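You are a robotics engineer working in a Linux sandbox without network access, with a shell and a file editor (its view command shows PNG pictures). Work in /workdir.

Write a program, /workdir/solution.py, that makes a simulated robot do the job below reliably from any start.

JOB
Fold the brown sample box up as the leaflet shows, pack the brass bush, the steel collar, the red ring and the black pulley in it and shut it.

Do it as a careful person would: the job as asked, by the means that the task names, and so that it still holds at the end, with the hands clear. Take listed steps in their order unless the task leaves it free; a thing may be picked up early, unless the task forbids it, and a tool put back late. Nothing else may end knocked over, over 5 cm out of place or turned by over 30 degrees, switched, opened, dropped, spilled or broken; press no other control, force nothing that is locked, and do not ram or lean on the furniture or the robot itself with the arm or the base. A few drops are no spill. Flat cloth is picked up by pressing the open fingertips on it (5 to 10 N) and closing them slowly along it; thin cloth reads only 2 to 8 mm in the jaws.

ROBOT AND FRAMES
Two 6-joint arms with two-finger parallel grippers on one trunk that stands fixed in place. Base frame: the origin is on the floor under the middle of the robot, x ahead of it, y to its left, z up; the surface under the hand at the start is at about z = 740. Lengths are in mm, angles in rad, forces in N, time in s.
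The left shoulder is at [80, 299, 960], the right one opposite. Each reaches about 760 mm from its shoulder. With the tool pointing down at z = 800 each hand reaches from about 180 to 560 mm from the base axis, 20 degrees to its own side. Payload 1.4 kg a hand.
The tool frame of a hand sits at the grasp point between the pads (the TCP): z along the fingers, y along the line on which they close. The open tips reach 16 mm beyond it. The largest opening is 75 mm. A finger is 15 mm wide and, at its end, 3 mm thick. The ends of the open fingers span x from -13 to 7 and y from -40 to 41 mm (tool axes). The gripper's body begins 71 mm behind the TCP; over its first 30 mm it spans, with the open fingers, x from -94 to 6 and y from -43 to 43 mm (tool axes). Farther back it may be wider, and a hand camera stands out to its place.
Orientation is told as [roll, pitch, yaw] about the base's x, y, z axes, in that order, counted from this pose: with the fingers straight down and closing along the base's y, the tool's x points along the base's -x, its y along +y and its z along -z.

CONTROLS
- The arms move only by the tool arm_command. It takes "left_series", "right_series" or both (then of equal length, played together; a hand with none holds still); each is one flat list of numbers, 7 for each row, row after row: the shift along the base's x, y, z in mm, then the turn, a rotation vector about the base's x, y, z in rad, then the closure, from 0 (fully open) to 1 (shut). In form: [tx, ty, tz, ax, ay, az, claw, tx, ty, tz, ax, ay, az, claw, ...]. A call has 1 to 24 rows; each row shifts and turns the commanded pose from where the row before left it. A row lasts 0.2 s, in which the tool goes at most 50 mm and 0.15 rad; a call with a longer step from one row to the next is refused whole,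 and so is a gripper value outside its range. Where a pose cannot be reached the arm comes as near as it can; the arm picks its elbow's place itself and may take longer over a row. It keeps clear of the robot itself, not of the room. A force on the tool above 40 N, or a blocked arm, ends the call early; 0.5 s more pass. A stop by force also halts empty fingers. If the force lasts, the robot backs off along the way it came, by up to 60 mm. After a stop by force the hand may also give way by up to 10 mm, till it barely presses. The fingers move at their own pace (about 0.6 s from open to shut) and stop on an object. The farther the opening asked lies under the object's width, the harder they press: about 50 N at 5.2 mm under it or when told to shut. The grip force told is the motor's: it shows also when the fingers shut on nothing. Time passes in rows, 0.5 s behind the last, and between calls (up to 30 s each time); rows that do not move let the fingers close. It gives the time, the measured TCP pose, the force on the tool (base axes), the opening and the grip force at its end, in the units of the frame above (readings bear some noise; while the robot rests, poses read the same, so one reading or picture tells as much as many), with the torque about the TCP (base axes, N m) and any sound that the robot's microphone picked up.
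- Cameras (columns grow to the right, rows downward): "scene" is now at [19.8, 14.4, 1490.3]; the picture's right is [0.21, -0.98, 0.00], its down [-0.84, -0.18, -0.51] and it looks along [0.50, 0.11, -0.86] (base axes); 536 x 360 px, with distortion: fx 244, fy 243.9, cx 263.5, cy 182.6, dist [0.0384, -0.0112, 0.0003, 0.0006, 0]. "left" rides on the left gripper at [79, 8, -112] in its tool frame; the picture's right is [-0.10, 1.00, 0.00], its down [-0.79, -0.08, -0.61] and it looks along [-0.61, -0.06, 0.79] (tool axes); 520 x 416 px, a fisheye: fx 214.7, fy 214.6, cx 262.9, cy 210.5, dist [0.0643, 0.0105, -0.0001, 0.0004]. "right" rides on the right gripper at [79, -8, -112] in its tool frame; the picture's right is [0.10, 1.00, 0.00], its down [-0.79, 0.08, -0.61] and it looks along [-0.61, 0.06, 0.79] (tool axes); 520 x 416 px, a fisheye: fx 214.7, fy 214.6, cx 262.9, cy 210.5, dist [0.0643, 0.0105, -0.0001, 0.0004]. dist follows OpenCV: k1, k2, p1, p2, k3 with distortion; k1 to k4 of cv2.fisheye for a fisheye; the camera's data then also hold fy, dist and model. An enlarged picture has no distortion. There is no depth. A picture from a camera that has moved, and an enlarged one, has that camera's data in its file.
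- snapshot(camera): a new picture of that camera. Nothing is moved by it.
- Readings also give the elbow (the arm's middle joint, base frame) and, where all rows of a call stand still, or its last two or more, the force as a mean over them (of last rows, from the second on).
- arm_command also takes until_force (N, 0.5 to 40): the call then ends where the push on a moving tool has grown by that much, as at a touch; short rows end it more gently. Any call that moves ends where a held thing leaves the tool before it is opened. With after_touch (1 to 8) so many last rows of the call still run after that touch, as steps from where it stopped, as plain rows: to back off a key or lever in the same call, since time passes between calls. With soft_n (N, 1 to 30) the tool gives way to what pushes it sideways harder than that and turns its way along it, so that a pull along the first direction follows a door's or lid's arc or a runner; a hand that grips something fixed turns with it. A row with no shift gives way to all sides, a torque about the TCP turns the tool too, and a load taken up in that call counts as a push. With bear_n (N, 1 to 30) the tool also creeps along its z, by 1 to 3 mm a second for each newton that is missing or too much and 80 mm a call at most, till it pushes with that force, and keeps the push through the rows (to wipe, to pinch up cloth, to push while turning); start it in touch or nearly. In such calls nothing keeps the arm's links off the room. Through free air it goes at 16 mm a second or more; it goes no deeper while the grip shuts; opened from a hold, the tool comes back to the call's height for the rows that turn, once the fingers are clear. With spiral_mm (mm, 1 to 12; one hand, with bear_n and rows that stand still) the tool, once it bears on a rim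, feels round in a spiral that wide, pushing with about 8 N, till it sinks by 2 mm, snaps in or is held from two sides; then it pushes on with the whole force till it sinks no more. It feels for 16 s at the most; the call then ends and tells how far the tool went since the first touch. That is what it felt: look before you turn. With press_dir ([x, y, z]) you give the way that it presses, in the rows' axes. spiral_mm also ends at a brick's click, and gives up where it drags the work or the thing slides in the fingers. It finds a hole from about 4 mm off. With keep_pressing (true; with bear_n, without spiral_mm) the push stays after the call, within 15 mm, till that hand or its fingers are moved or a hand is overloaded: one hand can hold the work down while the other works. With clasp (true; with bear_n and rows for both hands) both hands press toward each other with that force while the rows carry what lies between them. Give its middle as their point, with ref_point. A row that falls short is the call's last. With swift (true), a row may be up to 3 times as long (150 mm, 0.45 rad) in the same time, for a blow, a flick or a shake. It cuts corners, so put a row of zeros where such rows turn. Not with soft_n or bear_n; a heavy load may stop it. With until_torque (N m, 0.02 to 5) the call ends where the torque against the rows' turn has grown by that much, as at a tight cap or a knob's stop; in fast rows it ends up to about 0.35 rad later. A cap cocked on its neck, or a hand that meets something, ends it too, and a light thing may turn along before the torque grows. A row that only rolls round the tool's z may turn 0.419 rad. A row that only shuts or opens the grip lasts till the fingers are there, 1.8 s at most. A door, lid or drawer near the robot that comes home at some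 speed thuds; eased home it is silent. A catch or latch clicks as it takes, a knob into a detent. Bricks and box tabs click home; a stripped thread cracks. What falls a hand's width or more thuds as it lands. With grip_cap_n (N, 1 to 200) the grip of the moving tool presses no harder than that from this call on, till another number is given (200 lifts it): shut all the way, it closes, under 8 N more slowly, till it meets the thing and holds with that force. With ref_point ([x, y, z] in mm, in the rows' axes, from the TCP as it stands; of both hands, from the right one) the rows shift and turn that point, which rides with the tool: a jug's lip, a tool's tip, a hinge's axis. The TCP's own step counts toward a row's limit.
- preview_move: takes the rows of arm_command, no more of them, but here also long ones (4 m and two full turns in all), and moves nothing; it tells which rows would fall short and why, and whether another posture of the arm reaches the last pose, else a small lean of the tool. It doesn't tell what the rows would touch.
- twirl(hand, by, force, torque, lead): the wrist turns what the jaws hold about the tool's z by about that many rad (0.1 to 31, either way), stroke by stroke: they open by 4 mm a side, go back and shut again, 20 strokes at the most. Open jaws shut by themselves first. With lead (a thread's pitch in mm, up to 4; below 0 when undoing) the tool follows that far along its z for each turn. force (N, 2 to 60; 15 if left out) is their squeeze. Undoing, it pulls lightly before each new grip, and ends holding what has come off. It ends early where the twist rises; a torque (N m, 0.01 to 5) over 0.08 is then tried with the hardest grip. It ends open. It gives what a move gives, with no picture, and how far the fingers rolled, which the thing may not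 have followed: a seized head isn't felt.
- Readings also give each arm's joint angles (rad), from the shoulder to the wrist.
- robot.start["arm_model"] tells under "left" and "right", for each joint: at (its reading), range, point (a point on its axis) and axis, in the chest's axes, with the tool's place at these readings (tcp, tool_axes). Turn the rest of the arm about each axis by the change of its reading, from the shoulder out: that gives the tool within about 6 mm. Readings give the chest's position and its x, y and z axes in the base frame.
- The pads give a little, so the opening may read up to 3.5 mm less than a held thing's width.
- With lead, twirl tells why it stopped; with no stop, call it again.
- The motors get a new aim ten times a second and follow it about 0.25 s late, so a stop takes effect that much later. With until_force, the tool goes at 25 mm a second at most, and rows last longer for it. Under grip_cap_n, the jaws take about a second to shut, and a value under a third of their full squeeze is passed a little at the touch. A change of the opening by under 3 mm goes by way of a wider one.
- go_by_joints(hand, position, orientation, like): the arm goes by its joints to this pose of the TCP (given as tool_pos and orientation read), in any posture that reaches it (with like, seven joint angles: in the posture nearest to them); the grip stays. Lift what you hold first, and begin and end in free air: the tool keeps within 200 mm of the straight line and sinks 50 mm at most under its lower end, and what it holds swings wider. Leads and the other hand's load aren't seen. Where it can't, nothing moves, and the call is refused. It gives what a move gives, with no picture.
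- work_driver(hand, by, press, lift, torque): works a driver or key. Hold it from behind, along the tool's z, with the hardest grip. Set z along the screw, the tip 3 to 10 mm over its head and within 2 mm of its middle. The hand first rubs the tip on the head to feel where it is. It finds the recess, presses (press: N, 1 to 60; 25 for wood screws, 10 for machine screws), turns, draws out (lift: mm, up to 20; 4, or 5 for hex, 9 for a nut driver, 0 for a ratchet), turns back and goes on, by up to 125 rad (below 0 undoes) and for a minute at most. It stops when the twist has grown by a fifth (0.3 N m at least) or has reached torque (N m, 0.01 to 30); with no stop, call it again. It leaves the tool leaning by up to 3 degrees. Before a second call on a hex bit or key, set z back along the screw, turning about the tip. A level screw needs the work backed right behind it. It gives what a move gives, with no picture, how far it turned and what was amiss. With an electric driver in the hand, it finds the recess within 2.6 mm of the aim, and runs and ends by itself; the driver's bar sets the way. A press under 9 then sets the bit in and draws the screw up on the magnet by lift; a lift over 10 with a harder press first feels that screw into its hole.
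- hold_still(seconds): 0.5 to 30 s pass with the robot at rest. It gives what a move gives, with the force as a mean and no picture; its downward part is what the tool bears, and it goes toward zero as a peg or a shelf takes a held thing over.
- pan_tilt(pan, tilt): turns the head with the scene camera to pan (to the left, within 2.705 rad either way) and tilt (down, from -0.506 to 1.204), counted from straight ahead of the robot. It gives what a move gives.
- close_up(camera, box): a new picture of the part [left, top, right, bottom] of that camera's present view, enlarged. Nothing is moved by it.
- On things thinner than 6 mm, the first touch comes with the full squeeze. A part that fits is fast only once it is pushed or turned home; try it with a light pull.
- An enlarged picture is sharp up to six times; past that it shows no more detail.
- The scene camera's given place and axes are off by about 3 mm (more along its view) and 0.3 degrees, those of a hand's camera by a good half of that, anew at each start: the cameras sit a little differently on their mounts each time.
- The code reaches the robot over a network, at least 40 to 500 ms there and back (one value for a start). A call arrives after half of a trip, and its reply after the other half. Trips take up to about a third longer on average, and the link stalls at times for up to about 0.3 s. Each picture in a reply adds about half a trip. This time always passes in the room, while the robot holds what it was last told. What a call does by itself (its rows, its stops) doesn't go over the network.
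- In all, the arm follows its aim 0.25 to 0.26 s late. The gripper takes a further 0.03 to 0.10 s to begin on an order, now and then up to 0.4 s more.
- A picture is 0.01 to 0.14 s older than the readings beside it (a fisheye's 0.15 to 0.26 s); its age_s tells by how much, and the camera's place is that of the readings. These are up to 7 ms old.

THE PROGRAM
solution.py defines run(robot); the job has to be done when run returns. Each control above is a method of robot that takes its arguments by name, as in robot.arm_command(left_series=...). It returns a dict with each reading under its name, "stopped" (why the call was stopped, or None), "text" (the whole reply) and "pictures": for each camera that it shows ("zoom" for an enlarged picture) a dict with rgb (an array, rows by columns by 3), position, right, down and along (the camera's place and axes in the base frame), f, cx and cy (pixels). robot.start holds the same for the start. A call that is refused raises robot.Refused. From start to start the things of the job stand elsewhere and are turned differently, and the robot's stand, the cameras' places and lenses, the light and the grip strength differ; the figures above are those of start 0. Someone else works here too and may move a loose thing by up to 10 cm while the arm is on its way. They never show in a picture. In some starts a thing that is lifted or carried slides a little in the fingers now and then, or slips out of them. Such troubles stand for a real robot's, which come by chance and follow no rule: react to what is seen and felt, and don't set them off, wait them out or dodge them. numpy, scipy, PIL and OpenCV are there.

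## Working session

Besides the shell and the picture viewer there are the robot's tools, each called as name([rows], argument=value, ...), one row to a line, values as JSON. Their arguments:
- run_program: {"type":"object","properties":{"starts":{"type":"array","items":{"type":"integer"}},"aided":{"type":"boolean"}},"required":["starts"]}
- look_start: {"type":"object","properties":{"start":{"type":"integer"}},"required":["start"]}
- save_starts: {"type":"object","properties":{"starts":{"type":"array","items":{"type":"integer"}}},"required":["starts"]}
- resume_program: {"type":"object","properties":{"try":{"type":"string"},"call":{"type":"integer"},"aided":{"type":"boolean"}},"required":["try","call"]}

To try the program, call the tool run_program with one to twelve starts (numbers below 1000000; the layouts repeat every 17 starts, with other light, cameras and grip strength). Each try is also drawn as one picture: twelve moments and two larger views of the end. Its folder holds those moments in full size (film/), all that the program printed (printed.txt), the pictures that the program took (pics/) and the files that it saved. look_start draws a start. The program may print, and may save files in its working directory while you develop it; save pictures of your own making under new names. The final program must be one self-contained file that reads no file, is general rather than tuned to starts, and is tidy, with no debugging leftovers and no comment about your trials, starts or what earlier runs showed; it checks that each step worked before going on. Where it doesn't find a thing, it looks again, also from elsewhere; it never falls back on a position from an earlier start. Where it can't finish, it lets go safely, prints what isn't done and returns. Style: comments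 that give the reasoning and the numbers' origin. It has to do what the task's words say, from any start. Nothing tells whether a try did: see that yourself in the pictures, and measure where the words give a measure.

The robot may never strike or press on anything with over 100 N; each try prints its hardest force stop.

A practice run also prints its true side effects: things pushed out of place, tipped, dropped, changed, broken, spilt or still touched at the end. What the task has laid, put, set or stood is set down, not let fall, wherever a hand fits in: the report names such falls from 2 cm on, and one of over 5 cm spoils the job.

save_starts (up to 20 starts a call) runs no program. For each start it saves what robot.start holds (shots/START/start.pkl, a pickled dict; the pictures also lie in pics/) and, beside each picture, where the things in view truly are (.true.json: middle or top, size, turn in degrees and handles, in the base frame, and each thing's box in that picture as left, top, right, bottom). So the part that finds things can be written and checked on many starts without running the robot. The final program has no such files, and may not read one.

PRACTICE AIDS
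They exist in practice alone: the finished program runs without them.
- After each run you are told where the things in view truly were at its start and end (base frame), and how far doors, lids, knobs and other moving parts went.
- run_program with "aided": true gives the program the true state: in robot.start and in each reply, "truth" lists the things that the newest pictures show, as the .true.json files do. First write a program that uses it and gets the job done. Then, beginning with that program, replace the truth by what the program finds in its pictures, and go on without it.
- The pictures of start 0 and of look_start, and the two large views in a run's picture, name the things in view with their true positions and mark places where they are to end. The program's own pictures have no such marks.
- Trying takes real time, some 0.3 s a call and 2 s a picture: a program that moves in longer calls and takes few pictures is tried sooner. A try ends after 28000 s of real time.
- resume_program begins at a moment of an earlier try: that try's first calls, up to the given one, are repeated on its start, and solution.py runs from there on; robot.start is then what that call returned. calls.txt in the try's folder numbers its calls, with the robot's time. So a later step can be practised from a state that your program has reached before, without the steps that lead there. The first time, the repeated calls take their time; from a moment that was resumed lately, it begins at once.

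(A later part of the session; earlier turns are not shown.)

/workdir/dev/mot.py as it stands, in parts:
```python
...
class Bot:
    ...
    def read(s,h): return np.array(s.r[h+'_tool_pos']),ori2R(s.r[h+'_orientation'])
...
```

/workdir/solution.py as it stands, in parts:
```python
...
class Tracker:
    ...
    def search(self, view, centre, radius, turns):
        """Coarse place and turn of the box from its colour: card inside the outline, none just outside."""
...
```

run_program(starts=[400,401,402,403,404,405,406,407,408,409,413,414], aided=true)

```text
start 400: the program ran to its end; ended at 1243 s after 656 calls; force stops 0; side effects: none; picture: runs/108_start400/film.png
truly, at the start (base frame, mm): brown sample box middle [445.0, 135.0, 741.0], turned 178.0 degrees; brass bush middle [498.0, 405.0, 750.0], turned -80.0 degrees; brown sample box inside top [445.0, 133.0, 743.0], turned 178.0 degrees; steel collar middle [605.0, -277.0, 748.0], turned -62.0 degrees; red ring middle [363.0, -305.0, 749.0], turned 108.0 degrees; black pulley middle [575.0, 349.0, 749.0], turned -104.0 degrees; brown sample box right side middle [329.0, 138.0, 741.0], turned to 0.0 degrees (shut 90.0, open 0.0); brown sample box right front ear middle [332.0, 240.0, 741.0], turned to -0.0 degrees (shut 90.0, open 0.0); brown sample box front wall middle [448.0, 235.0, 741.0], turned to -0.0 degrees (shut 90.0, open 0.0); brown sample box right lid wing middle [334.0, -62.0, 741.0], turned to 0.0 degrees (shut 90.0, open 0.0); brown sample box wall top middle [448.0, 263.0, 741.0], turned to -0.0 degrees (shut 90.0, open 0.0); brown sample box inner wall middle [449.0, 290.0, 741.0], turned to 0.0 degrees (shut 90.0, open 0.0); brown sample box right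 back ear middle [327.0, 38.0, 741.0], turned to 0.0 degrees (shut 90.0, open 0.0); brown sample box back wall middle [442.0, 34.0, 741.0], turned to -0.0 degrees (shut 90.0, open 0.0); brown sample box lid middle [440.0, -61.0, 741.0], turned to 0.0 degrees (shut 90.0, open 0.0); brown sample box lid flap middle [437.0, -152.0, 741.0], turned to 0.0 degrees (shut 90.0, open 0.0)
truly, at the end (base frame, mm): brown sample box inside top [392.0, 17.0, 743.0], turned -178.0 degrees; brown sample box wall top middle [389.0, 93.0, 790.0], turned to 79.6 degrees (shut 90.0, open 0.0); brown sample box front wall middle [389.0, 96.0, 766.0], turned to 89.5 degrees (shut 90.0, open 0.0); brown sample box inner wall middle [390.0, 89.0, 767.0], turned to 99.4 degrees (shut 90.0, open 0.0); brown sample box back wall middle [395.0, -57.0, 766.0], turned to 90.5 degrees (shut 90.0, open 0.0); brown sample box right side middle [300.0, 16.0, 766.0], turned to 89.5 degrees (shut 90.0, open 0.0); brown sample box right lid wing middle [305.0, 14.0, 768.0], turned to 87.8 degrees (shut 90.0, open 0.0); brown sample box lid middle [392.0, 15.0, 786.0], turned to 92.2 degrees (shut 90.0, open 0.0); brown sample box left side middle [484.0, 22.0, 766.0], turned to 89.5 degrees (shut 90.0, open 0.0)
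truly, parts that move: brown sample box right side turns from 90 (shut) to 0 (open) degrees: 0 at the start, 0 to 139 on the way, 89.5 at the end; brown sample box right front ear turns from 90 (shut) to 0 (open) degrees: -0 at the start, -6.4 to 136.4 on the way, 89.6 at the end; brown sample box front wall turns from 90 (shut) to 0 (open) degrees: -0 at the start, -1.3 to 91.2 on the way, 89.5 at the end; brown sample box right lid wing turns from 90 (shut) to 0 (open) degrees: 0 at the start, 0 to 138.6 on the way, 87.8 at the end; brown sample box wall top turns from 90 (shut) to 0 (open) degrees: -0 at the start, -0.4 to 98.2 on the way, 79.6 at the end; brown sample box inner wall turns from 90 (shut) to 0 (open) degrees: 0 at the start, -0.3 to 109.7 on the way, 99.4 at the end; brown sample box right back ear turns from 90 (shut) to 0 (open) degrees: 0 at the start, -6.6 to 135.6 on the way, 90 at the end; brown sample box back wall turns from 90 (shut) to 0 (open) degrees: -0 at the start, -2.2 to 90.5 on the way, 90.5 at the end
The box is folded, packed and shut.

start 401: the program ran to its end; ended at 1206 s after 658 calls; force stops 1, the hardest at 40 N; side effects: none; picture: runs/108_start401/film.png
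truly, at the start (base frame, mm): brown sample box middle [325.0, 171.0, 741.0], turned 160.0 degrees; brass bush middle [602.0, 380.0, 750.0], turned 170.0 degrees; brown sample box inside top [324.0, 169.0, 743.0], turned 160.0 degrees; steel collar middle [348.0, -210.0, 748.0], turned -79.0 degrees; red ring middle [425.0, -268.0, 749.0], turned -60.0 degrees; black pulley middle [412.0, 460.0, 749.0], turned 145.0 degrees; brown sample box lid middle [257.0, -14.0, 741.0], turned to 0.0 degrees (shut 90.0, open 0.0); brown sample box left lid wing middle [355.0, -53.0, 741.0], turned to 0.0 degrees (shut 90.0, open 0.0); brown sample box lid flap middle [226.0, -99.0, 741.0], turned to 0.0 degrees (shut 90.0, open 0.0); brown sample box back wall middle [290.0, 76.0, 741.0], turned to -0.0 degrees (shut 90.0, open 0.0); brown sample box right lid wing middle [157.0, 20.0, 741.0], turned to 0.0 degrees (shut 90.0, open 0.0); brown sample box left back ear middle [399.0, 37.0, 741.0], turned to 0.0 degrees (shut 90.0, open 0.0); brown sample box right back ear middle [182.0, 116.0, 741.0], turned to 0.0 degrees (shut 90.0, open 0.0); brown sample box left side middle [433.0, 131.0, 741.0], turned to 0.0 degrees (shut 90.0, open 0.0); brown sample box right side middle [216.0, 211.0, 741.0], turned to 0.0 degrees (shut 90.0, open 0.0); brown sample box right front ear middle [252.0, 307.0, 741.0], turned to -0.0 degrees (shut 90.0, open 0.0)
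truly, at the end (base frame, mm): brown sample box inside top [398.0, 23.0, 743.0], turned 177.0 degrees; brown sample box wall top middle [402.0, 98.0, 790.0], turned to 79.2 degrees (shut 90.0, open 0.0); brown sample box front wall middle [402.0, 101.0, 766.0], turned to 89.5 degrees (shut 90.0, open 0.0); brown sample box inner wall middle [401.0, 94.0, 767.0], turned to 99.8 degrees (shut 90.0, open 0.0); brown sample box back wall middle [395.0, -52.0, 766.0], turned to 90.5 degrees (shut 90.0, open 0.0); brown sample box right side middle [307.0, 28.0, 766.0], turned to 89.5 degrees (shut 90.0, open 0.0); brown sample box right lid wing middle [311.0, 26.0, 768.0], turned to 87.8 degrees (shut 90.0, open 0.0); brown sample box lid middle [398.0, 20.0, 786.0], turned to 92.2 degrees (shut 90.0, open 0.0); brown sample box left side middle [490.0, 20.0, 766.0], turned to 89.5 degrees (shut 90.0, open 0.0); box leaflet middle [645.0, 103.0, 873.0], turned -90.0 degrees; stores carton middle [733.0, -362.0, 787.0], turned -87.0 degrees
truly, parts that move: brown sample box lid turns from 90 (shut) to 0 (open) degrees: 0 at the start, -1.8 to 92.2 on the way, 92.2 at the end; brown sample box left lid wing turns from 90 (shut) to 0 (open) degrees: 0 at the start, 0 to 138.2 on the way, 87.8 at the end; brown sample box lid flap turns from 90 (shut) to 0 (open) degrees: 0 at the start, 0 to 139.2 on the way, 88.1 at the end; brown sample box back wall turns from 90 (shut) to 0 (open) degrees: -0 at the start, -1.9 to 90.5 on the way, 90.5 at the end; brown sample box right lid wing turns from 90 (shut) to 0 (open) degrees: 0 at the start, 0 to 137.4 on the way, 87.8 at the end; brown sample box left back ear turns from 90 (shut) to 0 (open) degrees: 0 at the start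, -5 to 136.3 on the way, 90 at the end; brown sample box right back ear turns from 90 (shut) to 0 (open) degrees: 0 at the start, -4.8 to 136.2 on the way, 90 at the end; brown sample box left side turns from 90 (shut) to 0 (open) degrees: 0 at the start, 0 to 138 on the way, 89.5 at the end
The box is folded, packed and shut.

start 402: the program ran to its end; ended at 1222 s after 683 calls; force stops 0; side effects: none; picture: runs/108_start402/film.png
truly, at the start (base frame, mm): brown sample box middle [439.0, -64.0, 741.0], turned 21.0 degrees; brass bush middle [475.0, 362.0, 750.0], turned -2.0 degrees; brown sample box inside top [438.0, -62.0, 743.0], turned 21.0 degrees; steel collar middle [533.0, -350.0, 748.0], turned -146.0 degrees; red ring middle [326.0, -336.0, 749.0], turned 52.0 degrees; black pulley middle [551.0, 215.0, 749.0], turned -129.0 degrees; brown sample box left lid wing middle [270.0, 86.0, 741.0], turned to 0.0 degrees (shut 90.0, open 0.0); brown sample box lid middle [370.0, 120.0, 741.0], turned to 0.0 degrees (shut 90.0, open 0.0); brown sample box lid flap middle [338.0, 205.0, 741.0], turned to 0.0 degrees (shut 90.0, open 0.0); brown sample box back wall middle [403.0, 30.0, 741.0], turned to -0.0 degrees (shut 90.0, open 0.0); brown sample box left back ear middle [296.0, -11.0, 741.0], turned to 0.0 degrees (shut 90.0, open 0.0); brown sample box right lid wing middle [467.0, 160.0, 741.0], turned to 0.0 degrees (shut 90.0, open 0.0); brown sample box left side middle [331.0, -105.0, 741.0], turned to 0.0 degrees (shut 90.0, open 0.0); brown sample box right back ear middle [512.0, 71.0, 741.0], turned to 0.0 degrees (shut 90.0, open 0.0); brown sample box left front ear middle [367.0, -200.0, 741.0], turned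 to -0.0 degrees (shut 90.0, open 0.0); brown sample box right side middle [547.0, -23.0, 741.0], turned to 0.0 degrees (shut 90.0, open 0.0)
truly, at the end (base frame, mm): brown sample box inside top [399.0, -17.0, 743.0], turned 2.0 degrees; brown sample box wall top middle [401.0, -92.0, 790.0], turned to 80.2 degrees (shut 90.0, open 0.0); brown sample box front wall middle [401.0, -95.0, 766.0], turned to 89.5 degrees (shut 90.0, open 0.0); brown sample box inner wall middle [401.0, -88.0, 767.0], turned to 98.9 degrees (shut 90.0, open 0.0); brown sample box back wall middle [397.0, 58.0, 766.0], turned to 90.5 degrees (shut 90.0, open 0.0); brown sample box left side middle [308.0, -21.0, 766.0], turned to 89.5 degrees (shut 90.0, open 0.0); brown sample box left lid wing middle [312.0, -18.0, 768.0], turned to 87.8 degrees (shut 90.0, open 0.0); brown sample box lid middle [399.0, -14.0, 786.0], turned to 92.2 degrees (shut 90.0, open 0.0); brown sample box right side middle [491.0, -16.0, 766.0], turned to 89.5 degrees (shut 90.0, open 0.0)
truly, parts that move: brown sample box left lid wing turns from 90 (shut) to 0 (open) degrees: 0 at the start, 0 to 139 on the way, 87.8 at the end; brown sample box lid turns from 90 (shut) to 0 (open) degrees: 0 at the start, -1.8 to 92.2 on the way, 92.2 at the end; brown sample box lid flap turns from 90 (shut) to 0 (open) degrees: 0 at the start, 0 to 139.2 on the way, 88.1 at the end; brown sample box back wall turns from 90 (shut) to 0 (open) degrees: -0 at the start, -2 to 90.5 on the way, 90.5 at the end; brown sample box left back ear turns from 90 (shut) to 0 (open) degrees: 0 at the start, -5.1 to 136.8 on the way, 90 at the end; brown sample box right lid wing turns from 90 (shut) to 0 (open) degrees: 0 at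 the start, 0 to 138.3 on the way, 87.8 at the end; brown sample box left side turns from 90 (shut) to 0 (open) degrees: 0 at the start, 0 to 138 on the way, 89.5 at the end; brown sample box right back ear turns from 90 (shut) to 0 (open) degrees: 0 at the start, -6.2 to 137.5 on the way, 90 at the end
The box is folded, packed and shut.

start 403: the program ran to its end; ended at 1127 s after 660 calls; force stops 0; side effects: none; picture: runs/108_start403/film.png
truly, at the start (base frame, mm): brown sample box middle [492.0, 115.0, 741.0], turned 167.0 degrees; brass bush middle [693.0, 298.0, 750.0], turned 97.0 degrees; brown sample box inside top [492.0, 113.0, 743.0], turned 167.0 degrees; steel collar middle [492.0, -300.0, 748.0], turned 174.0 degrees; red ring middle [340.0, -250.0, 749.0], turned -98.0 degrees; black pulley middle [354.0, 354.0, 749.0], turned -39.0 degrees; brown sample box right front ear middle [403.0, 241.0, 741.0], turned to -0.0 degrees (shut 90.0, open 0.0); brown sample box right side middle [380.0, 142.0, 741.0], turned to 0.0 degrees (shut 90.0, open 0.0); brown sample box right lid wing middle [344.0, -55.0, 741.0], turned to 0.0 degrees (shut 90.0, open 0.0); brown sample box right back ear middle [357.0, 44.0, 741.0], turned to 0.0 degrees (shut 90.0, open 0.0); brown sample box front wall middle [515.0, 213.0, 741.0], turned to -0.0 degrees (shut 90.0, open 0.0); brown sample box wall top middle [522.0, 240.0, 741.0], turned to -0.0 degrees (shut 90.0, open 0.0); brown sample box inner wall middle [528.0, 266.0, 741.0], turned to 0.0 degrees (shut 90.0, open 0.0); brown sample box lid flap middle [426.0, -164.0, 741.0], turned to 0.0 degrees (shut 90.0, open 0.0); brown sample box lid middle [447.0, -76.0, 741.0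], turned to 0.0 degrees (shut 90.0, open 0.0); brown sample box back wall middle [469.0, 17.0, 741.0], turned to -0.0 degrees (shut 90.0, open 0.0)
truly, at the end (base frame, mm): brown sample box wall top middle [408.0, 89.0, 790.0], turned to 79.2 degrees (shut 90.0, open 0.0); brown sample box front wall middle [408.0, 92.0, 766.0], turned to 89.5 degrees (shut 90.0, open 0.0); brown sample box inner wall middle [408.0, 85.0, 767.0], turned to 99.7 degrees (shut 90.0, open 0.0); brown sample box back wall middle [400.0, -61.0, 766.0], turned to 90.5 degrees (shut 90.0, open 0.0); brown sample box right side middle [313.0, 20.0, 766.0], turned to 89.5 degrees (shut 90.0, open 0.0); brown sample box right lid wing middle [316.0, 18.0, 768.0], turned to 87.8 degrees (shut 90.0, open 0.0); brown sample box lid middle [404.0, 11.0, 786.0], turned to 92.1 degrees (shut 90.0, open 0.0); brown sample box left side middle [496.0, 10.0, 766.0], turned to 89.5 degrees (shut 90.0, open 0.0)
truly, parts that move: brown sample box right front ear turns from 90 (shut) to 0 (open) degrees: -0 at the start, -3.5 to 137.1 on the way, 89.6 at the end; brown sample box right side turns from 90 (shut) to 0 (open) degrees: 0 at the start, 0 to 137 on the way, 89.5 at the end; brown sample box right lid wing turns from 90 (shut) to 0 (open) degrees: 0 at the start, 0 to 130.1 on the way, 87.8 at the end; brown sample box right back ear turns from 90 (shut) to 0 (open) degrees: 0 at the start, -3.6 to 135.1 on the way, 91.3 at the end; brown sample box front wall turns from 90 (shut) to 0 (open) degrees: -0 at the start, -0.7 to 91.7 on the way, 89.5 at the end; brown sample box wall top turns from 90 (shut) to 0 (open) degrees: -0 at the start, -0.2 to 97.6 on the way, 79.2 at the end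; brown sample box inner wall turns from 90 (shut) to 0 (open) degrees: 0 at the start, 0 to 108.5 on the way, 99.7 at the end; brown sample box lid flap turns from 90 (shut) to 0 (open) degrees: 0 at the start, 0 to 139.3 on the way, 88.2 at the end
The box is folded, packed and shut.

start 404: the program ran to its end; ended at 1281 s after 646 calls; force stops 0; side effects: none; picture: runs/108_start404/film.png
truly, at the start (base frame, mm): brown sample box middle [436.0, 118.0, 741.0], turned 173.0 degrees; brass bush middle [571.0, 396.0, 750.0], turned -47.0 degrees; brown sample box inside top [435.0, 117.0, 743.0], turned 173.0 degrees; steel collar middle [401.0, -210.0, 748.0], turned 13.0 degrees; red ring middle [431.0, -289.0, 749.0], turned 101.0 degrees; black pulley middle [316.0, 464.0, 749.0], turned -133.0 degrees; brown sample box right lid wing middle [308.0, -68.0, 741.0], turned to 0.0 degrees (shut 90.0, open 0.0); brown sample box right back ear middle [309.0, 32.0, 741.0], turned to 0.0 degrees (shut 90.0, open 0.0); brown sample box right side middle [321.0, 132.0, 741.0], turned to 0.0 degrees (shut 90.0, open 0.0); brown sample box right front ear middle [333.0, 233.0, 741.0], turned to -0.0 degrees (shut 90.0, open 0.0); brown sample box lid middle [413.0, -77.0, 741.0], turned to 0.0 degrees (shut 90.0, open 0.0); brown sample box back wall middle [424.0, 18.0, 741.0], turned to -0.0 degrees (shut 90.0, open 0.0); brown sample box lid flap middle [403.0, -167.0, 741.0], turned to 0.0 degrees (shut 90.0, open 0.0); brown sample box front wall middle [447.0, 218.0, 741.0], turned to -0.0 degrees (shut 90.0, open 0.0); brown sample box wall top middle [450.0, 246.0, 741.0], turned to -0.0 degrees (shut 90.0, open 0.0); brown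 sample box inner wall middle [453.0, 272.0, 741.0], turned to 0.0 degrees (shut 90.0, open 0.0)
truly, at the end (base frame, mm): brown sample box inside top [391.0, 9.0, 743.0], turned 178.0 degrees; brown sample box wall top middle [394.0, 84.0, 790.0], turned to 79.2 degrees (shut 90.0, open 0.0); brown sample box front wall middle [394.0, 87.0, 766.0], turned to 89.5 degrees (shut 90.0, open 0.0); brown sample box inner wall middle [393.0, 80.0, 767.0], turned to 99.7 degrees (shut 90.0, open 0.0); brown sample box back wall middle [388.0, -66.0, 766.0], turned to 90.2 degrees (shut 90.0, open 0.0); brown sample box right side middle [299.0, 14.0, 766.0], turned to 89.6 degrees (shut 90.0, open 0.0); brown sample box right lid wing middle [303.0, 12.0, 768.0], turned to 87.8 degrees (shut 90.0, open 0.0); brown sample box lid middle [391.0, 6.0, 786.0], turned to 92.4 degrees (shut 90.0, open 0.0); brown sample box left side middle [482.0, 7.0, 766.0], turned to 89.6 degrees (shut 90.0, open 0.0)
truly, parts that move: brown sample box right lid wing turns from 90 (shut) to 0 (open) degrees: 0 at the start, 0 to 137.9 on the way, 87.8 at the end; brown sample box right back ear turns from 90 (shut) to 0 (open) degrees: 0 at the start, -5.4 to 135.2 on the way, 89.7 at the end; brown sample box right side turns from 90 (shut) to 0 (open) degrees: 0 at the start, 0 to 138.2 on the way, 89.6 at the end; brown sample box right front ear turns from 90 (shut) to 0 (open) degrees: -0 at the start, -5.2 to 137.1 on the way, 89.6 at the end; brown sample box lid turns from 90 (shut) to 0 (open) degrees: 0 at the start, -1.7 to 92.4 on the way, 92.4 at the end; brown sample box back wall turns from 90 (shut) to 0 (open) degrees: -0 at the start, -2.2 to 90.6 on the way, 90.2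 at the end; brown sample box lid flap turns from 90 (shut) to 0 (open) degrees: 0 at the start, -0.1 to 138.7 on the way, 87.9 at the end; brown sample box front wall turns from 90 (shut) to 0 (open) degrees: -0 at the start, -0.7 to 92.1 on the way, 89.5 at the end
The box is folded, packed and shut.

start 405: the program ran to its end; ended at 1286 s after 653 calls; force stops 1, the hardest at 40 N; side effects: none; picture: runs/108_start405/film.png
truly, at the start (base frame, mm): brown sample box middle [423.0, 73.0, 741.0], turned -178.0 degrees; brass bush middle [537.0, 364.0, 750.0], turned 80.0 degrees; brown sample box inside top [423.0, 71.0, 743.0], turned -178.0 degrees; steel collar middle [529.0, -229.0, 748.0], turned -144.0 degrees; red ring middle [476.0, -354.0, 749.0], turned 84.0 degrees; black pulley middle [382.0, 372.0, 749.0], turned -6.0 degrees; brown sample box right lid wing middle [326.0, -131.0, 741.0], turned to 0.0 degrees (shut 90.0, open 0.0); brown sample box right front ear middle [303.0, 170.0, 741.0], turned to -0.0 degrees (shut 90.0, open 0.0); brown sample box wall top middle [418.0, 201.0, 741.0], turned to -0.0 degrees (shut 90.0, open 0.0); brown sample box right back ear middle [311.0, -32.0, 741.0], turned to 0.0 degrees (shut 90.0, open 0.0); brown sample box front wall middle [419.0, 173.0, 741.0], turned to -0.0 degrees (shut 90.0, open 0.0); brown sample box inner wall middle [416.0, 228.0, 741.0], turned to 0.0 degrees (shut 90.0, open 0.0); brown sample box lid middle [431.0, -124.0, 741.0], turned to 0.0 degrees (shut 90.0, open 0.0); brown sample box back wall middle [427.0, -28.0, 741.0], turned to -0.0 degrees (shut 90.0, open 0.0); brown sample box right side middle [307.0, 68.0, 741.0], turned to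 0.0 degrees (shut 90.0, open 0.0); brown sample box lid flap middle [434.0, -214.0, 741.0], turned to 0.0 degrees (shut 90.0, open 0.0)
truly, at the end (base frame, mm): brown sample box wall top middle [411.0, 80.0, 790.0], turned to 77.8 degrees (shut 90.0, open 0.0); brown sample box front wall middle [411.0, 83.0, 766.0], turned to 89.5 degrees (shut 90.0, open 0.0); brown sample box inner wall middle [411.0, 76.0, 767.0], turned to 101.2 degrees (shut 90.0, open 0.0); brown sample box back wall middle [405.0, -70.0, 766.0], turned to 90.5 degrees (shut 90.0, open 0.0); brown sample box right side middle [316.0, 10.0, 766.0], turned to 89.5 degrees (shut 90.0, open 0.0); brown sample box right lid wing middle [320.0, 8.0, 768.0], turned to 87.8 degrees (shut 90.0, open 0.0); brown sample box lid middle [408.0, 2.0, 786.0], turned to 92.1 degrees (shut 90.0, open 0.0); brown sample box left side middle [500.0, 3.0, 766.0], turned to 89.5 degrees (shut 90.0, open 0.0); box leaflet middle [683.0, 68.0, 873.0], turned -93.0 degrees
truly, parts that move: brown sample box right lid wing turns from 90 (shut) to 0 (open) degrees: 0 at the start, 0 to 139.7 on the way, 87.8 at the end; brown sample box right front ear turns from 90 (shut) to 0 (open) degrees: -0 at the start, -3.3 to 136.7 on the way, 89.6 at the end; brown sample box wall top turns from 90 (shut) to 0 (open) degrees: -0 at the start, -0.1 to 88 on the way, 77.8 at the end; brown sample box right back ear turns from 90 (shut) to 0 (open) degrees: 0 at the start, -3.4 to 135 on the way, 90.6 at the end; brown sample box front wall turns from 90 (shut) to 0 (open) degrees: -0 at the start, -0.1 to 91.9 on the way, 89.5 at the end; brown sample box inner wall turns from 90 (shut) to 0 (open) degrees: 0 at the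 start, 0 to 109.1 on the way, 101.2 at the end; brown sample box lid turns from 90 (shut) to 0 (open) degrees: 0 at the start, -1.8 to 92.1 on the way, 92.1 at the end; brown sample box back wall turns from 90 (shut) to 0 (open) degrees: -0 at the start, -3.3 to 90.5 on the way, 90.5 at the end
The box is folded, packed and shut.

start 406: the program ran to its end; ended at 1292 s after 722 calls; force stops 0; side effects: none; picture: runs/108_start406/film.png
truly, at the start (base frame, mm): brown sample box middle [485.0, 173.0, 741.0], turned -175.0 degrees; brass bush middle [681.0, 447.0, 750.0], turned -39.0 degrees; brown sample box inside top [485.0, 171.0, 743.0], turned -175.0 degrees; steel collar middle [643.0, -302.0, 748.0], turned -54.0 degrees; red ring middle [458.0, -229.0, 749.0], turned -38.0 degrees; black pulley middle [592.0, 480.0, 749.0], turned 89.0 degrees; brown sample box right front ear middle [361.0, 264.0, 741.0], turned to -0.0 degrees (shut 90.0, open 0.0); brown sample box right side middle [370.0, 162.0, 741.0], turned to 0.0 degrees (shut 90.0, open 0.0); brown sample box right lid wing middle [399.0, -35.0, 741.0], turned to 0.0 degrees (shut 90.0, open 0.0); brown sample box right back ear middle [379.0, 62.0, 741.0], turned to 0.0 degrees (shut 90.0, open 0.0); brown sample box front wall middle [476.0, 273.0, 741.0], turned to -0.0 degrees (shut 90.0, open 0.0); brown sample box wall top middle [473.0, 300.0, 741.0], turned to -0.0 degrees (shut 90.0, open 0.0); brown sample box inner wall middle [471.0, 327.0, 741.0], turned to 0.0 degrees (shut 90.0, open 0.0); brown sample box lid middle [503.0, -23.0, 741.0], turned to 0.0 degrees (shut 90.0, open 0.0); brown sample box lid flap middle [511.0, -113.0, 741.0],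 turned to 0.0 degrees (shut 90.0, open 0.0); brown sample box back wall middle [494.0, 72.0, 741.0], turned to -0.0 degrees (shut 90.0, open 0.0)
truly, at the end (base frame, mm): brown sample box inside top [393.0, 15.0, 743.0], turned 180.0 degrees; brown sample box wall top middle [394.0, 90.0, 790.0], turned to 79.4 degrees (shut 90.0, open 0.0); brown sample box front wall middle [394.0, 93.0, 766.0], turned to 89.5 degrees (shut 90.0, open 0.0); brown sample box inner wall middle [394.0, 86.0, 767.0], turned to 99.6 degrees (shut 90.0, open 0.0); brown sample box back wall middle [393.0, -60.0, 766.0], turned to 90.5 degrees (shut 90.0, open 0.0); brown sample box right side middle [302.0, 17.0, 766.0], turned to 89.5 degrees (shut 90.0, open 0.0); brown sample box right lid wing middle [306.0, 14.0, 768.0], turned to 87.8 degrees (shut 90.0, open 0.0); brown sample box lid middle [393.0, 12.0, 786.0], turned to 92.2 degrees (shut 90.0, open 0.0); brown sample box left side middle [485.0, 16.0, 766.0], turned to 89.5 degrees (shut 90.0, open 0.0)
truly, parts that move: brown sample box right front ear turns from 90 (shut) to 0 (open) degrees: -0 at the start, -5.2 to 137.9 on the way, 89.6 at the end; brown sample box right side turns from 90 (shut) to 0 (open) degrees: 0 at the start, 0 to 138.2 on the way, 89.5 at the end; brown sample box right lid wing turns from 90 (shut) to 0 (open) degrees: 0 at the start, 0 to 139.1 on the way, 87.8 at the end; brown sample box right back ear turns from 90 (shut) to 0 (open) degrees: 0 at the start, -5.4 to 135.2 on the way, 90.3 at the end; brown sample box front wall turns from 90 (shut) to 0 (open) degrees: -0 at the start, -1 to 92.4 on the way, 89.5 at the end; brown sample box wall top turns from 90 (shut) to 0 (open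) degrees: -0 at the start, -0.2 to 97.5 on the way, 79.4 at the end; brown sample box inner wall turns from 90 (shut) to 0 (open) degrees: 0 at the start, 0 to 110 on the way, 99.6 at the end; brown sample box lid turns from 90 (shut) to 0 (open) degrees: 0 at the start, -1.7 to 92.2 on the way, 92.2 at the end
The box is folded, packed and shut.

start 407: the program ran to its end; ended at 1266 s after 676 calls; force stops 0; side effects: none; picture: runs/108_start407/film.png
truly, at the start (base frame, mm): brown sample box middle [337.0, 34.0, 741.0], turned 156.0 degrees; brass bush middle [426.0, 267.0, 750.0], turned -120.0 degrees; brown sample box inside top [336.0, 32.0, 743.0], turned 156.0 degrees; steel collar middle [414.0, -435.0, 748.0], turned 108.0 degrees; red ring middle [373.0, -348.0, 749.0], turned 89.0 degrees; black pulley middle [232.0, 271.0, 749.0], turned -57.0 degrees; brown sample box right front ear middle [273.0, 174.0, 741.0], turned to -0.0 degrees (shut 90.0, open 0.0); brown sample box front wall middle [378.0, 126.0, 741.0], turned to -0.0 degrees (shut 90.0, open 0.0); brown sample box wall top middle [389.0, 151.0, 741.0], turned to -0.0 degrees (shut 90.0, open 0.0); brown sample box right side middle [231.0, 81.0, 741.0], turned to 0.0 degrees (shut 90.0, open 0.0); brown sample box inner wall middle [400.0, 175.0, 741.0], turned to 0.0 degrees (shut 90.0, open 0.0); brown sample box lid middle [257.0, -146.0, 741.0], turned to 0.0 degrees (shut 90.0, open 0.0); brown sample box left lid wing middle [352.0, -191.0, 741.0], turned to 0.0 degrees (shut 90.0, open 0.0); brown sample box back wall middle [296.0, -58.0, 741.0], turned to -0.0 degrees (shut 90.0, open 0.0); brown sample box lid flap middle [220.0, -229.0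, 741.0], turned to 0.0 degrees (shut 90.0, open 0.0); brown sample box left back ear middle [401.0, -105.0, 741.0], turned to 0.0 degrees (shut 90.0, open 0.0)
truly, at the end (base frame, mm): brown sample box inside top [393.0, 3.0, 743.0], turned 177.0 degrees; brown sample box wall top middle [397.0, 78.0, 790.0], turned to 79.1 degrees (shut 90.0, open 0.0); brown sample box back wall middle [390.0, -72.0, 766.0], turned to 90.4 degrees (shut 90.0, open 0.0); brown sample box front wall middle [397.0, 81.0, 766.0], turned to 89.5 degrees (shut 90.0, open 0.0); brown sample box inner wall middle [397.0, 74.0, 767.0], turned to 99.9 degrees (shut 90.0, open 0.0); brown sample box right side middle [302.0, 9.0, 766.0], turned to 89.5 degrees (shut 90.0, open 0.0); brown sample box right lid wing middle [306.0, 6.0, 768.0], turned to 87.8 degrees (shut 90.0, open 0.0); brown sample box lid middle [393.0, 0.0, 786.0], turned to 92.2 degrees (shut 90.0, open 0.0); brown sample box left side middle [485.0, 0.0, 766.0], turned to 89.5 degrees (shut 90.0, open 0.0)
truly, parts that move: brown sample box right front ear turns from 90 (shut) to 0 (open) degrees: -0 at the start, -5.7 to 137.3 on the way, 89.6 at the end; brown sample box front wall turns from 90 (shut) to 0 (open) degrees: -0 at the start, -0.3 to 92 on the way, 89.5 at the end; brown sample box wall top turns from 90 (shut) to 0 (open) degrees: -0 at the start, -0.1 to 98.3 on the way, 79.1 at the end; brown sample box right side turns from 90 (shut) to 0 (open) degrees: 0 at the start, 0 to 138.5 on the way, 89.5 at the end; brown sample box inner wall turns from 90 (shut) to 0 (open) degrees: 0 at the start, 0 to 109 on the way, 99.9 at the end; brown sample box lid turns from 90 (shut) to 0 (open) degrees: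 0 at the start, -1.9 to 92.2 on the way, 92.2 at the end; brown sample box left lid wing turns from 90 (shut) to 0 (open) degrees: 0 at the start, 0 to 139.9 on the way, 87.8 at the end; brown sample box back wall turns from 90 (shut) to 0 (open) degrees: -0 at the start, -1.2 to 90.5 on the way, 90.4 at the end
The box is folded, packed and shut.

start 408: the program ran to its end; ended at 1131 s after 690 calls; force stops 0; side effects: none; picture: runs/108_start408/film.png
truly, at the start (base frame, mm): brown sample box middle [463.0, 143.0, 741.0], turned 170.0 degrees; brass bush middle [308.0, 501.0, 750.0], turned 49.0 degrees; brown sample box inside top [463.0, 141.0, 743.0], turned 170.0 degrees; steel collar middle [524.0, -161.0, 748.0], turned 71.0 degrees; red ring middle [423.0, -233.0, 749.0], turned 56.0 degrees; black pulley middle [324.0, 431.0, 749.0], turned 2.0 degrees; brown sample box right lid wing middle [325.0, -35.0, 741.0], turned to 0.0 degrees (shut 90.0, open 0.0); brown sample box right back ear middle [332.0, 64.0, 741.0], turned to 0.0 degrees (shut 90.0, open 0.0); brown sample box right front ear middle [367.0, 264.0, 741.0], turned to -0.0 degrees (shut 90.0, open 0.0); brown sample box lid middle [429.0, -50.0, 741.0], turned to 0.0 degrees (shut 90.0, open 0.0); brown sample box lid flap middle [413.0, -140.0, 741.0], turned to 0.0 degrees (shut 90.0, open 0.0); brown sample box right side middle [349.0, 163.0, 741.0], turned to 0.0 degrees (shut 90.0, open 0.0); brown sample box back wall middle [446.0, 44.0, 741.0], turned to -0.0 degrees (shut 90.0, open 0.0); brown sample box front wall middle [481.0, 242.0, 741.0], turned to -0.0 degrees (shut 90.0, open 0.0); brown sample box wall top middle [485.0, 269.0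, 741.0], turned to -0.0 degrees (shut 90.0, open 0.0); brown sample box inner wall middle [490.0, 296.0, 741.0], turned to 0.0 degrees (shut 90.0, open 0.0)
truly, at the end (base frame, mm): brown sample box middle [402.0, 142.0, 741.0], turned 179.0 degrees; brass bush middle [337.0, 462.0, 761.0], turned 13.0 degrees; brown sample box inside top [402.0, 140.0, 743.0], turned 179.0 degrees; steel collar middle [448.0, -346.0, 748.0], turned -43.0 degrees; red ring middle [371.0, -345.0, 749.0], turned 37.0 degrees; black pulley middle [324.0, 430.0, 749.0], turned 1.0 degrees; brown sample box wall top middle [404.0, 215.0, 790.0], turned to 79.2 degrees (shut 90.0, open 0.0); brown sample box front wall middle [404.0, 219.0, 766.0], turned to 89.5 degrees (shut 90.0, open 0.0); brown sample box inner wall middle [404.0, 212.0, 767.0], turned to 99.8 degrees (shut 90.0, open 0.0); brown sample box right side middle [310.0, 144.0, 766.0], turned to 88.7 degrees (shut 90.0, open 0.0); brown sample box lid flap middle [397.0, -105.0, 838.0], turned to 78.4 degrees (shut 90.0, open 0.0); brown sample box right back ear middle [335.0, 66.0, 766.0], turned to 81.0 degrees (shut 90.0, open 0.0); brown sample box left side middle [494.0, 140.0, 766.0], turned to 88.7 degrees (shut 90.0, open 0.0); brown sample box right lid wing middle [308.0, -38.0, 808.0], turned to 79.4 degrees (shut 90.0, open 0.0); brown sample box lid middle [399.0, -44.0, 790.0], turned to -1.6 degrees (shut 90.0, open 0.0); brown sample box back wall middle [400.0, 43.0, 752.0], turned to 25.0 degrees (shut 90.0, open 0.0)
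truly, parts that move: brown sample box right lid wing turns from 90 (shut) to 0 (open) degrees: 0 at the start, 0 to 139.3 on the way, 79.4 at the end; brown sample box right back ear turns from 90 (shut) to 0 (open) degrees: 0 at the start, -4.9 to 134.6 on the way, 81 at the end; brown sample box right front ear turns from 90 (shut) to 0 (open) degrees: -0 at the start, -4.7 to 137.5 on the way, 89.6 at the end; brown sample box lid turns from 90 (shut) to 0 (open) degrees: 0 at the start, -1.7 to 11.5 on the way, -1.6 at the end; brown sample box lid flap turns from 90 (shut) to 0 (open) degrees: 0 at the start, 0 to 138.7 on the way, 78.4 at the end; brown sample box right side turns from 90 (shut) to 0 (open) degrees: 0 at the start, 0 to 137.9 on the way, 88.7 at the end; brown sample box back wall turns from 90 (shut) to 0 (open) degrees: -0 at the start, -1.8 to 79.3 on the way, 25 at the end; brown sample box front wall turns from 90 (shut) to 0 (open) degrees: -0 at the start, -0.2 to 91 on the way, 89.5 at the end
Stopped (not found: brass bush). Not done: packing the parts, shutting the lid.

start 409: the program ran to its end; ended at 1068 s after 638 calls; force stops 1, the hardest at 40 N; side effects: none; picture: runs/108_start409/film.png
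truly, at the start (base frame, mm): brown sample box middle [422.0, 85.0, 741.0], turned 154.0 degrees; brass bush middle [466.0, 335.0, 750.0], turned 19.0 degrees; brown sample box inside top [421.0, 84.0, 743.0], turned 154.0 degrees; steel collar middle [650.0, -270.0, 748.0], turned -135.0 degrees; red ring middle [504.0, -323.0, 749.0], turned 139.0 degrees; black pulley middle [615.0, 423.0, 749.0], turned 102.0 degrees; brown sample box lid flap middle [298.0, -174.0, 741.0], turned to 0.0 degrees (shut 90.0, open 0.0); brown sample box right front ear middle [362.0, 227.0, 741.0], turned to -0.0 degrees (shut 90.0, open 0.0); brown sample box left lid wing middle [431.0, -140.0, 741.0], turned to 0.0 degrees (shut 90.0, open 0.0); brown sample box inner wall middle [489.0, 225.0, 741.0], turned to -0.0 degrees (shut 90.0, open 0.0); brown sample box lid middle [337.0, -92.0, 741.0], turned to -0.0 degrees (shut 90.0, open 0.0); brown sample box wall top middle [478.0, 201.0, 741.0], turned to -0.0 degrees (shut 90.0, open 0.0)
truly, at the end (base frame, mm): brown sample box wall top middle [398.0, 87.0, 790.0], turned to 80.0 degrees (shut 90.0, open 0.0); brown sample box front wall middle [398.0, 90.0, 766.0], turned to 89.5 degrees (shut 90.0, open 0.0); brown sample box inner wall middle [398.0, 83.0, 767.0], turned to 99.0 degrees (shut 90.0, open 0.0); brown sample box back wall middle [397.0, -63.0, 766.0], turned to 90.5 degrees (shut 90.0, open 0.0); brown sample box right side middle [305.0, 14.0, 766.0], turned to 89.5 degrees (shut 90.0, open 0.0); brown sample box right lid wing middle [309.0, 12.0, 768.0], turned to 87.8 degrees (shut 90.0, open 0.0); brown sample box lid middle [397.0, 9.0, 786.0], turned to 92.2 degrees (shut 90.0, open 0.0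); brown sample box left side middle [489.0, 13.0, 766.0], turned to 89.5 degrees (shut 90.0, open 0.0)
truly, parts that move: brown sample box lid flap turns from 90 (shut) to 0 (open) degrees: 0 at the start, 0 to 138.9 on the way, 88.1 at the end; brown sample box right front ear turns from 90 (shut) to 0 (open) degrees: -0 at the start, -5.3 to 136.8 on the way, 89.6 at the end; brown sample box left lid wing turns from 90 (shut) to 0 (open) degrees: 0 at the start, 0 to 139.8 on the way, 87.8 at the end; brown sample box inner wall turns from 90 (shut) to 0 (open) degrees: -0 at the start, -0 to 108.1 on the way, 99 at the end; brown sample box lid turns from 90 (shut) to 0 (open) degrees: -0 at the start, -1.9 to 92.2 on the way, 92.2 at the end; brown sample box wall top turns from 90 (shut) to 0 (open) degrees: -0 at the start, -0.1 to 97.5 on the way, 80 at the end; brown sample box right side turns from 90 (shut) to 0 (open) degrees: 0 at the start, 0 to 138.2 on the way, 89.5 at the end; brown sample box front wall turns from 90 (shut) to 0 (open) degrees: -0 at the start, -0.5 to 92.4 on the way, 89.5 at the end
The box is folded, packed and shut.

start 413: the program ran to its end; ended at 1209 s after 688 calls; force stops 0; side effects: none; picture: runs/108_start413/film.png
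truly, at the start (base frame, mm): brown sample box middle [451.0, -155.0, 741.0], turned -14.0 degrees; brass bush middle [575.0, 259.0, 750.0], turned 77.0 degrees; brown sample box inside top [452.0, -153.0, 743.0], turned -14.0 degrees; steel collar middle [345.0, -394.0, 748.0], turned -113.0 degrees; red ring middle [648.0, -283.0, 749.0], turned -94.0 degrees; black pulley middle [490.0, 239.0, 749.0], turned 95.0 degrees; brown sample box left side middle [339.0, -127.0, 741.0], turned to 0.0 degrees (shut 90.0, open 0.0); brown sample box left front ear middle [314.0, -227.0, 741.0], turned to -0.0 degrees (shut 90.0, open 0.0); brown sample box left back ear middle [363.0, -30.0, 741.0], turned to 0.0 degrees (shut 90.0, open 0.0); brown sample box front wall middle [427.0, -253.0, 741.0], turned to -0.0 degrees (shut 90.0, open 0.0); brown sample box wall top middle [420.0, -279.0, 741.0], turned to -0.0 degrees (shut 90.0, open 0.0); brown sample box inner wall middle [414.0, -306.0, 741.0], turned to 0.0 degrees (shut 90.0, open 0.0); brown sample box back wall middle [476.0, -57.0, 741.0], turned to -0.0 degrees (shut 90.0, open 0.0); brown sample box left lid wing middle [397.0, 64.0, 741.0], turned to 0.0 degrees (shut 90.0, open 0.0); brown sample box right side middle [563.0, -183.0, 741.0], turned to 0.0 degrees (shut 90.0, open 0.0); brown sample box right front ear middle [539.0, -282.0, 741.0], turned to -0.0 degrees (shut 90.0, open 0.0)
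truly, at the end (base frame, mm): brown sample box inside top [384.0, -1.0, 743.0], turned 0.0 degrees; brown sample box wall top middle [384.0, -76.0, 790.0], turned to 80.3 degrees (shut 90.0, open 0.0); brown sample box front wall middle [384.0, -79.0, 766.0], turned to 89.5 degrees (shut 90.0, open 0.0); brown sample box inner wall middle [384.0, -72.0, 767.0], turned to 98.7 degrees (shut 90.0, open 0.0); brown sample box back wall middle [384.0, 74.0, 766.0], turned to 90.5 degrees (shut 90.0, open 0.0); brown sample box left side middle [292.0, -2.0, 766.0], turned to 89.5 degrees (shut 90.0, open 0.0); brown sample box left lid wing middle [296.0, 0.0, 768.0], turned to 87.8 degrees (shut 90.0, open 0.0); brown sample box lid middle [384.0, 2.0, 786.0], turned to 92.1 degrees (shut 90.0, open 0.0); brown sample box right side middle [476.0, -2.0, 766.0], turned to 89.5 degrees (shut 90.0, open 0.0)
truly, parts that move: brown sample box left side turns from 90 (shut) to 0 (open) degrees: 0 at the start, 0 to 139.1 on the way, 89.5 at the end; brown sample box left front ear turns from 90 (shut) to 0 (open) degrees: -0 at the start, -6.6 to 136.8 on the way, 89.6 at the end; brown sample box left back ear turns from 90 (shut) to 0 (open) degrees: 0 at the start, -6.8 to 135.9 on the way, 91.3 at the end; brown sample box front wall turns from 90 (shut) to 0 (open) degrees: -0 at the start, -0.3 to 92.8 on the way, 89.5 at the end; brown sample box wall top turns from 90 (shut) to 0 (open) degrees: -0 at the start, -0.3 to 99.8 on the way, 80.3 at the end; brown sample box inner wall turns from 90 (shut) to 0 (open) degrees: 0 at the start, -0.7 to 108.5 on the way, 98.7 at the end; brown sample box back wall turns from 90 (shut) to 0 (open) degrees: -0 at the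 start, -1 to 90.5 on the way, 90.5 at the end; brown sample box left lid wing turns from 90 (shut) to 0 (open) degrees: 0 at the start, 0 to 139.7 on the way, 87.8 at the end
The box is folded, packed and shut.

start 414: the program ran to its end; ended at 1207 s after 679 calls; force stops 0; side effects: none; picture: runs/108_start414/film.png
truly, at the start (base frame, mm): brown sample box middle [472.0, -99.0, 741.0], turned 176.0 degrees; brass bush middle [430.0, 256.0, 750.0], turned 109.0 degrees; brown sample box inside top [472.0, -101.0, 743.0], turned 176.0 degrees; red ring middle [498.0, -455.0, 749.0], turned 100.0 degrees; black pulley middle [582.0, 360.0, 749.0], turned 106.0 degrees; brown sample box right back ear middle [349.0, -190.0, 741.0], turned to 0.0 degrees (shut 90.0, open 0.0); brown sample box right front ear middle [365.0, 12.0, 741.0], turned to -0.0 degrees (shut 90.0, open 0.0); brown sample box right lid wing middle [351.0, -290.0, 741.0], turned to 0.0 degrees (shut 90.0, open 0.0); brown sample box right side middle [356.0, -90.0, 741.0], turned to 0.0 degrees (shut 90.0, open 0.0); brown sample box back wall middle [464.0, -200.0, 741.0], turned to -0.0 degrees (shut 90.0, open 0.0); brown sample box lid middle [457.0, -295.0, 741.0], turned to 0.0 degrees (shut 90.0, open 0.0); brown sample box inner wall middle [484.0, 56.0, 741.0], turned to 0.0 degrees (shut 90.0, open 0.0); brown sample box wall top middle [482.0, 29.0, 741.0], turned to -0.0 degrees (shut 90.0, open 0.0); brown sample box front wall middle [480.0, 1.0, 741.0], turned to -0.0 degrees (shut 90.0, open 0.0); brown sample box lid flap middle [450.0, -385.0, 741.0], turned to 0.0 degrees (shut 90.0, open 0.0); brown sample box left back ear middle [579.0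, -208.0, 741.0], turned to 0.0 degrees (shut 90.0, open 0.0)
truly, at the end (base frame, mm): brown sample box inside top [390.0, 20.0, 743.0], turned -180.0 degrees; brown sample box wall top middle [390.0, 95.0, 790.0], turned to 79.7 degrees (shut 90.0, open 0.0); brown sample box front wall middle [390.0, 98.0, 766.0], turned to 89.5 degrees (shut 90.0, open 0.0); brown sample box inner wall middle [390.0, 91.0, 767.0], turned to 99.3 degrees (shut 90.0, open 0.0); brown sample box back wall middle [390.0, -55.0, 766.0], turned to 90.5 degrees (shut 90.0, open 0.0); brown sample box right side middle [298.0, 21.0, 766.0], turned to 89.5 degrees (shut 90.0, open 0.0); brown sample box right lid wing middle [302.0, 19.0, 768.0], turned to 87.8 degrees (shut 90.0, open 0.0); brown sample box lid middle [390.0, 17.0, 786.0], turned to 92.2 degrees (shut 90.0, open 0.0); brown sample box left side middle [482.0, 22.0, 766.0], turned to 89.5 degrees (shut 90.0, open 0.0)
truly, parts that move: brown sample box right back ear turns from 90 (shut) to 0 (open) degrees: 0 at the start, -5.8 to 136.8 on the way, 90.5 at the end; brown sample box right front ear turns from 90 (shut) to 0 (open) degrees: -0 at the start, -5.6 to 137.2 on the way, 89.6 at the end; brown sample box right lid wing turns from 90 (shut) to 0 (open) degrees: 0 at the start, 0 to 139.9 on the way, 87.8 at the end; brown sample box right side turns from 90 (shut) to 0 (open) degrees: 0 at the start, 0 to 138.4 on the way, 89.5 at the end; brown sample box back wall turns from 90 (shut) to 0 (open) degrees: -0 at the start, -2.2 to 90.5 on the way, 90.5 at the end; brown sample box lid turns from 90 (shut) to 0 (open) degrees: 0 at the start, -1.8 to 92.2 on the way, 92.2 at the end; brown sample box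 inner wall turns from 90 (shut) to 0 (open) degrees: 0 at the start, 0 to 109.9 on the way, 99.3 at the end; brown sample box wall top turns from 90 (shut) to 0 (open) degrees: -0 at the start, -0.1 to 97.6 on the way, 79.7 at the end
The box is folded, packed and shut.
```

```bash
cd /workdir; cp dev/solution_100.py solution.py; cat > /tmp/stat2.py <<'E'
import glob,re,sys
for f in sorted(glob.glob('/workdir/runs/%s_*/log.txt'%sys.argv[1])):
    T=open(f).read()
    tr=[l.strip()[:120] for l in T.split('\n') if 'TROUBLE' in l]
    if '== shut' not in T: print(f,'no shut',tr);continue
    L=T[T.index('== shut'):].split('\n');near='-' if int(f.split('start')[1].split('/')[0])%17 in(5,11) else '+';far='+' if near=='-' else '-'
    def w(l,k):
        m=re.search(r'w\%s=(\d+)\.\d'%k,l);return m and m[1]
    o=[]
    for i,l in enumerate(L):
        if 'squeezed' in l or 'wings in' in l: o.append(f"n{w(l,near)} f{w(l,far)}")
        if 'felt' in l: o.append(l.split()[-1]+'/'+'/'.join(re.search(r'ba=(\S+) li=(\S+)',L[i+1]).groups())[-6:]+'@'+L[i+1].split()[2])
        if 'pressed' in l: o.append('P'+l.split()[2])
    looks=[l for l in L if l.startswith('  look')][-15:]
    hy=[(sum(float(l.split()[2]) for l in looks[k:k+3]),sum(map(int,re.search(r'ba=(-?\d+)\S* li=(-?\d+)',looks[k+2]).groups()))-90) for k in range(0,15,3)]
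    print(f[23:26],' '.join(o),'|',' '.join('%.2f:%d'%h for h in hy),tr)
E
python3 /tmp/stat2.py 108
```

```text
400 36/36(36)@0.99 n101 f99 n101 f95 61/60(59)@1.00 79/80(80)@1.00 P92 | 3.00:87 2.31:-42 2.24:23 3.00:88 3.00:88 []
401 35/35(34)@0.91 n98 f108 n98 f114 61/57(56)@1.00 82/82(82)@1.00 P94 | 3.00:89 2.29:-51 2.52:17 3.00:89 3.00:90 []
402 34/34(34)@0.99 n102 f98 n102 f113 60/58(56)@0.98 80/81(81)@1.00 P92 | 3.00:89 2.31:-34 3.00:89 3.00:88 3.00:88 []
403 33/33(33)@0.99 n97 f103 n97 f115 58/55(54)@0.97 82/83(84)@1.00 P92 | 3.00:89 2.28:-44 2.72:88 3.00:88 3.00:88 []
404 34/35(35)@0.99 n105 f97 n105 f100 60/58(58)@0.99 80/81(85)@1.00 P91 | 3.00:88 2.30:-36 3.00:88 3.00:89 3.00:88 []
405 34/34(34)@0.98 n103 f92 n102 f87 61/59(59)@0.99 80/80(82)@1.00 P93 | 3.00:88 2.32:-43 2.51:14 2.99:88 3.00:88 []
406 35/35(35)@0.99 n101 f100 n101 f116 60/57(56)@0.98 80/81(82)@0.99 P92 | 2.99:88 2.33:-38 2.99:88 2.98:87 2.98:87 []
407 33/34(35)@0.97 n104 f107 n104 f116 60/57(57)@0.96 79/81(82)@1.00 P90 | 3.00:87 2.28:-35 2.52:11 2.99:88 3.00:87 []
/workdir/runs/108_start408/log.txt no shut ["!! 562 TROUBLE Trouble('not found: brass bush') @ fill:256 pack:341 survey:90", "!! 603 TROUBLE Trouble('not found: brass bush') @ fill:256 pack:341 survey:90", "!! 644 TROUBLE Trouble('not found: brass bush') @ fill:256 pack:341 survey:90", "!! 685 TROUBLE Trouble('not found: brass bush') @ fill:256 pack:341 survey:90"]
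409 34/36(35)@0.99 n99 f96 n98 f87 60/59(59)@0.97 78/79(79)@1.00 P92 | 2.99:89 2.21:-42 2.99:89 3.00:89 3.00:89 []
413 34/34(35)@0.99 n103 f97 n102 f87 60/60(60)@1.00 77/78(83)@1.00 P89 | 3.00:88 2.38:-16 3.00:88 2.98:89 3.00:88 []
414 32/32(32)@0.99 n102 f118 n102 f110 60/57(56)@1.00 81/81(82)@1.00 P92 | 3.00:88 2.26:-50 3.00:87 2.93:89 3.00:88 []
```

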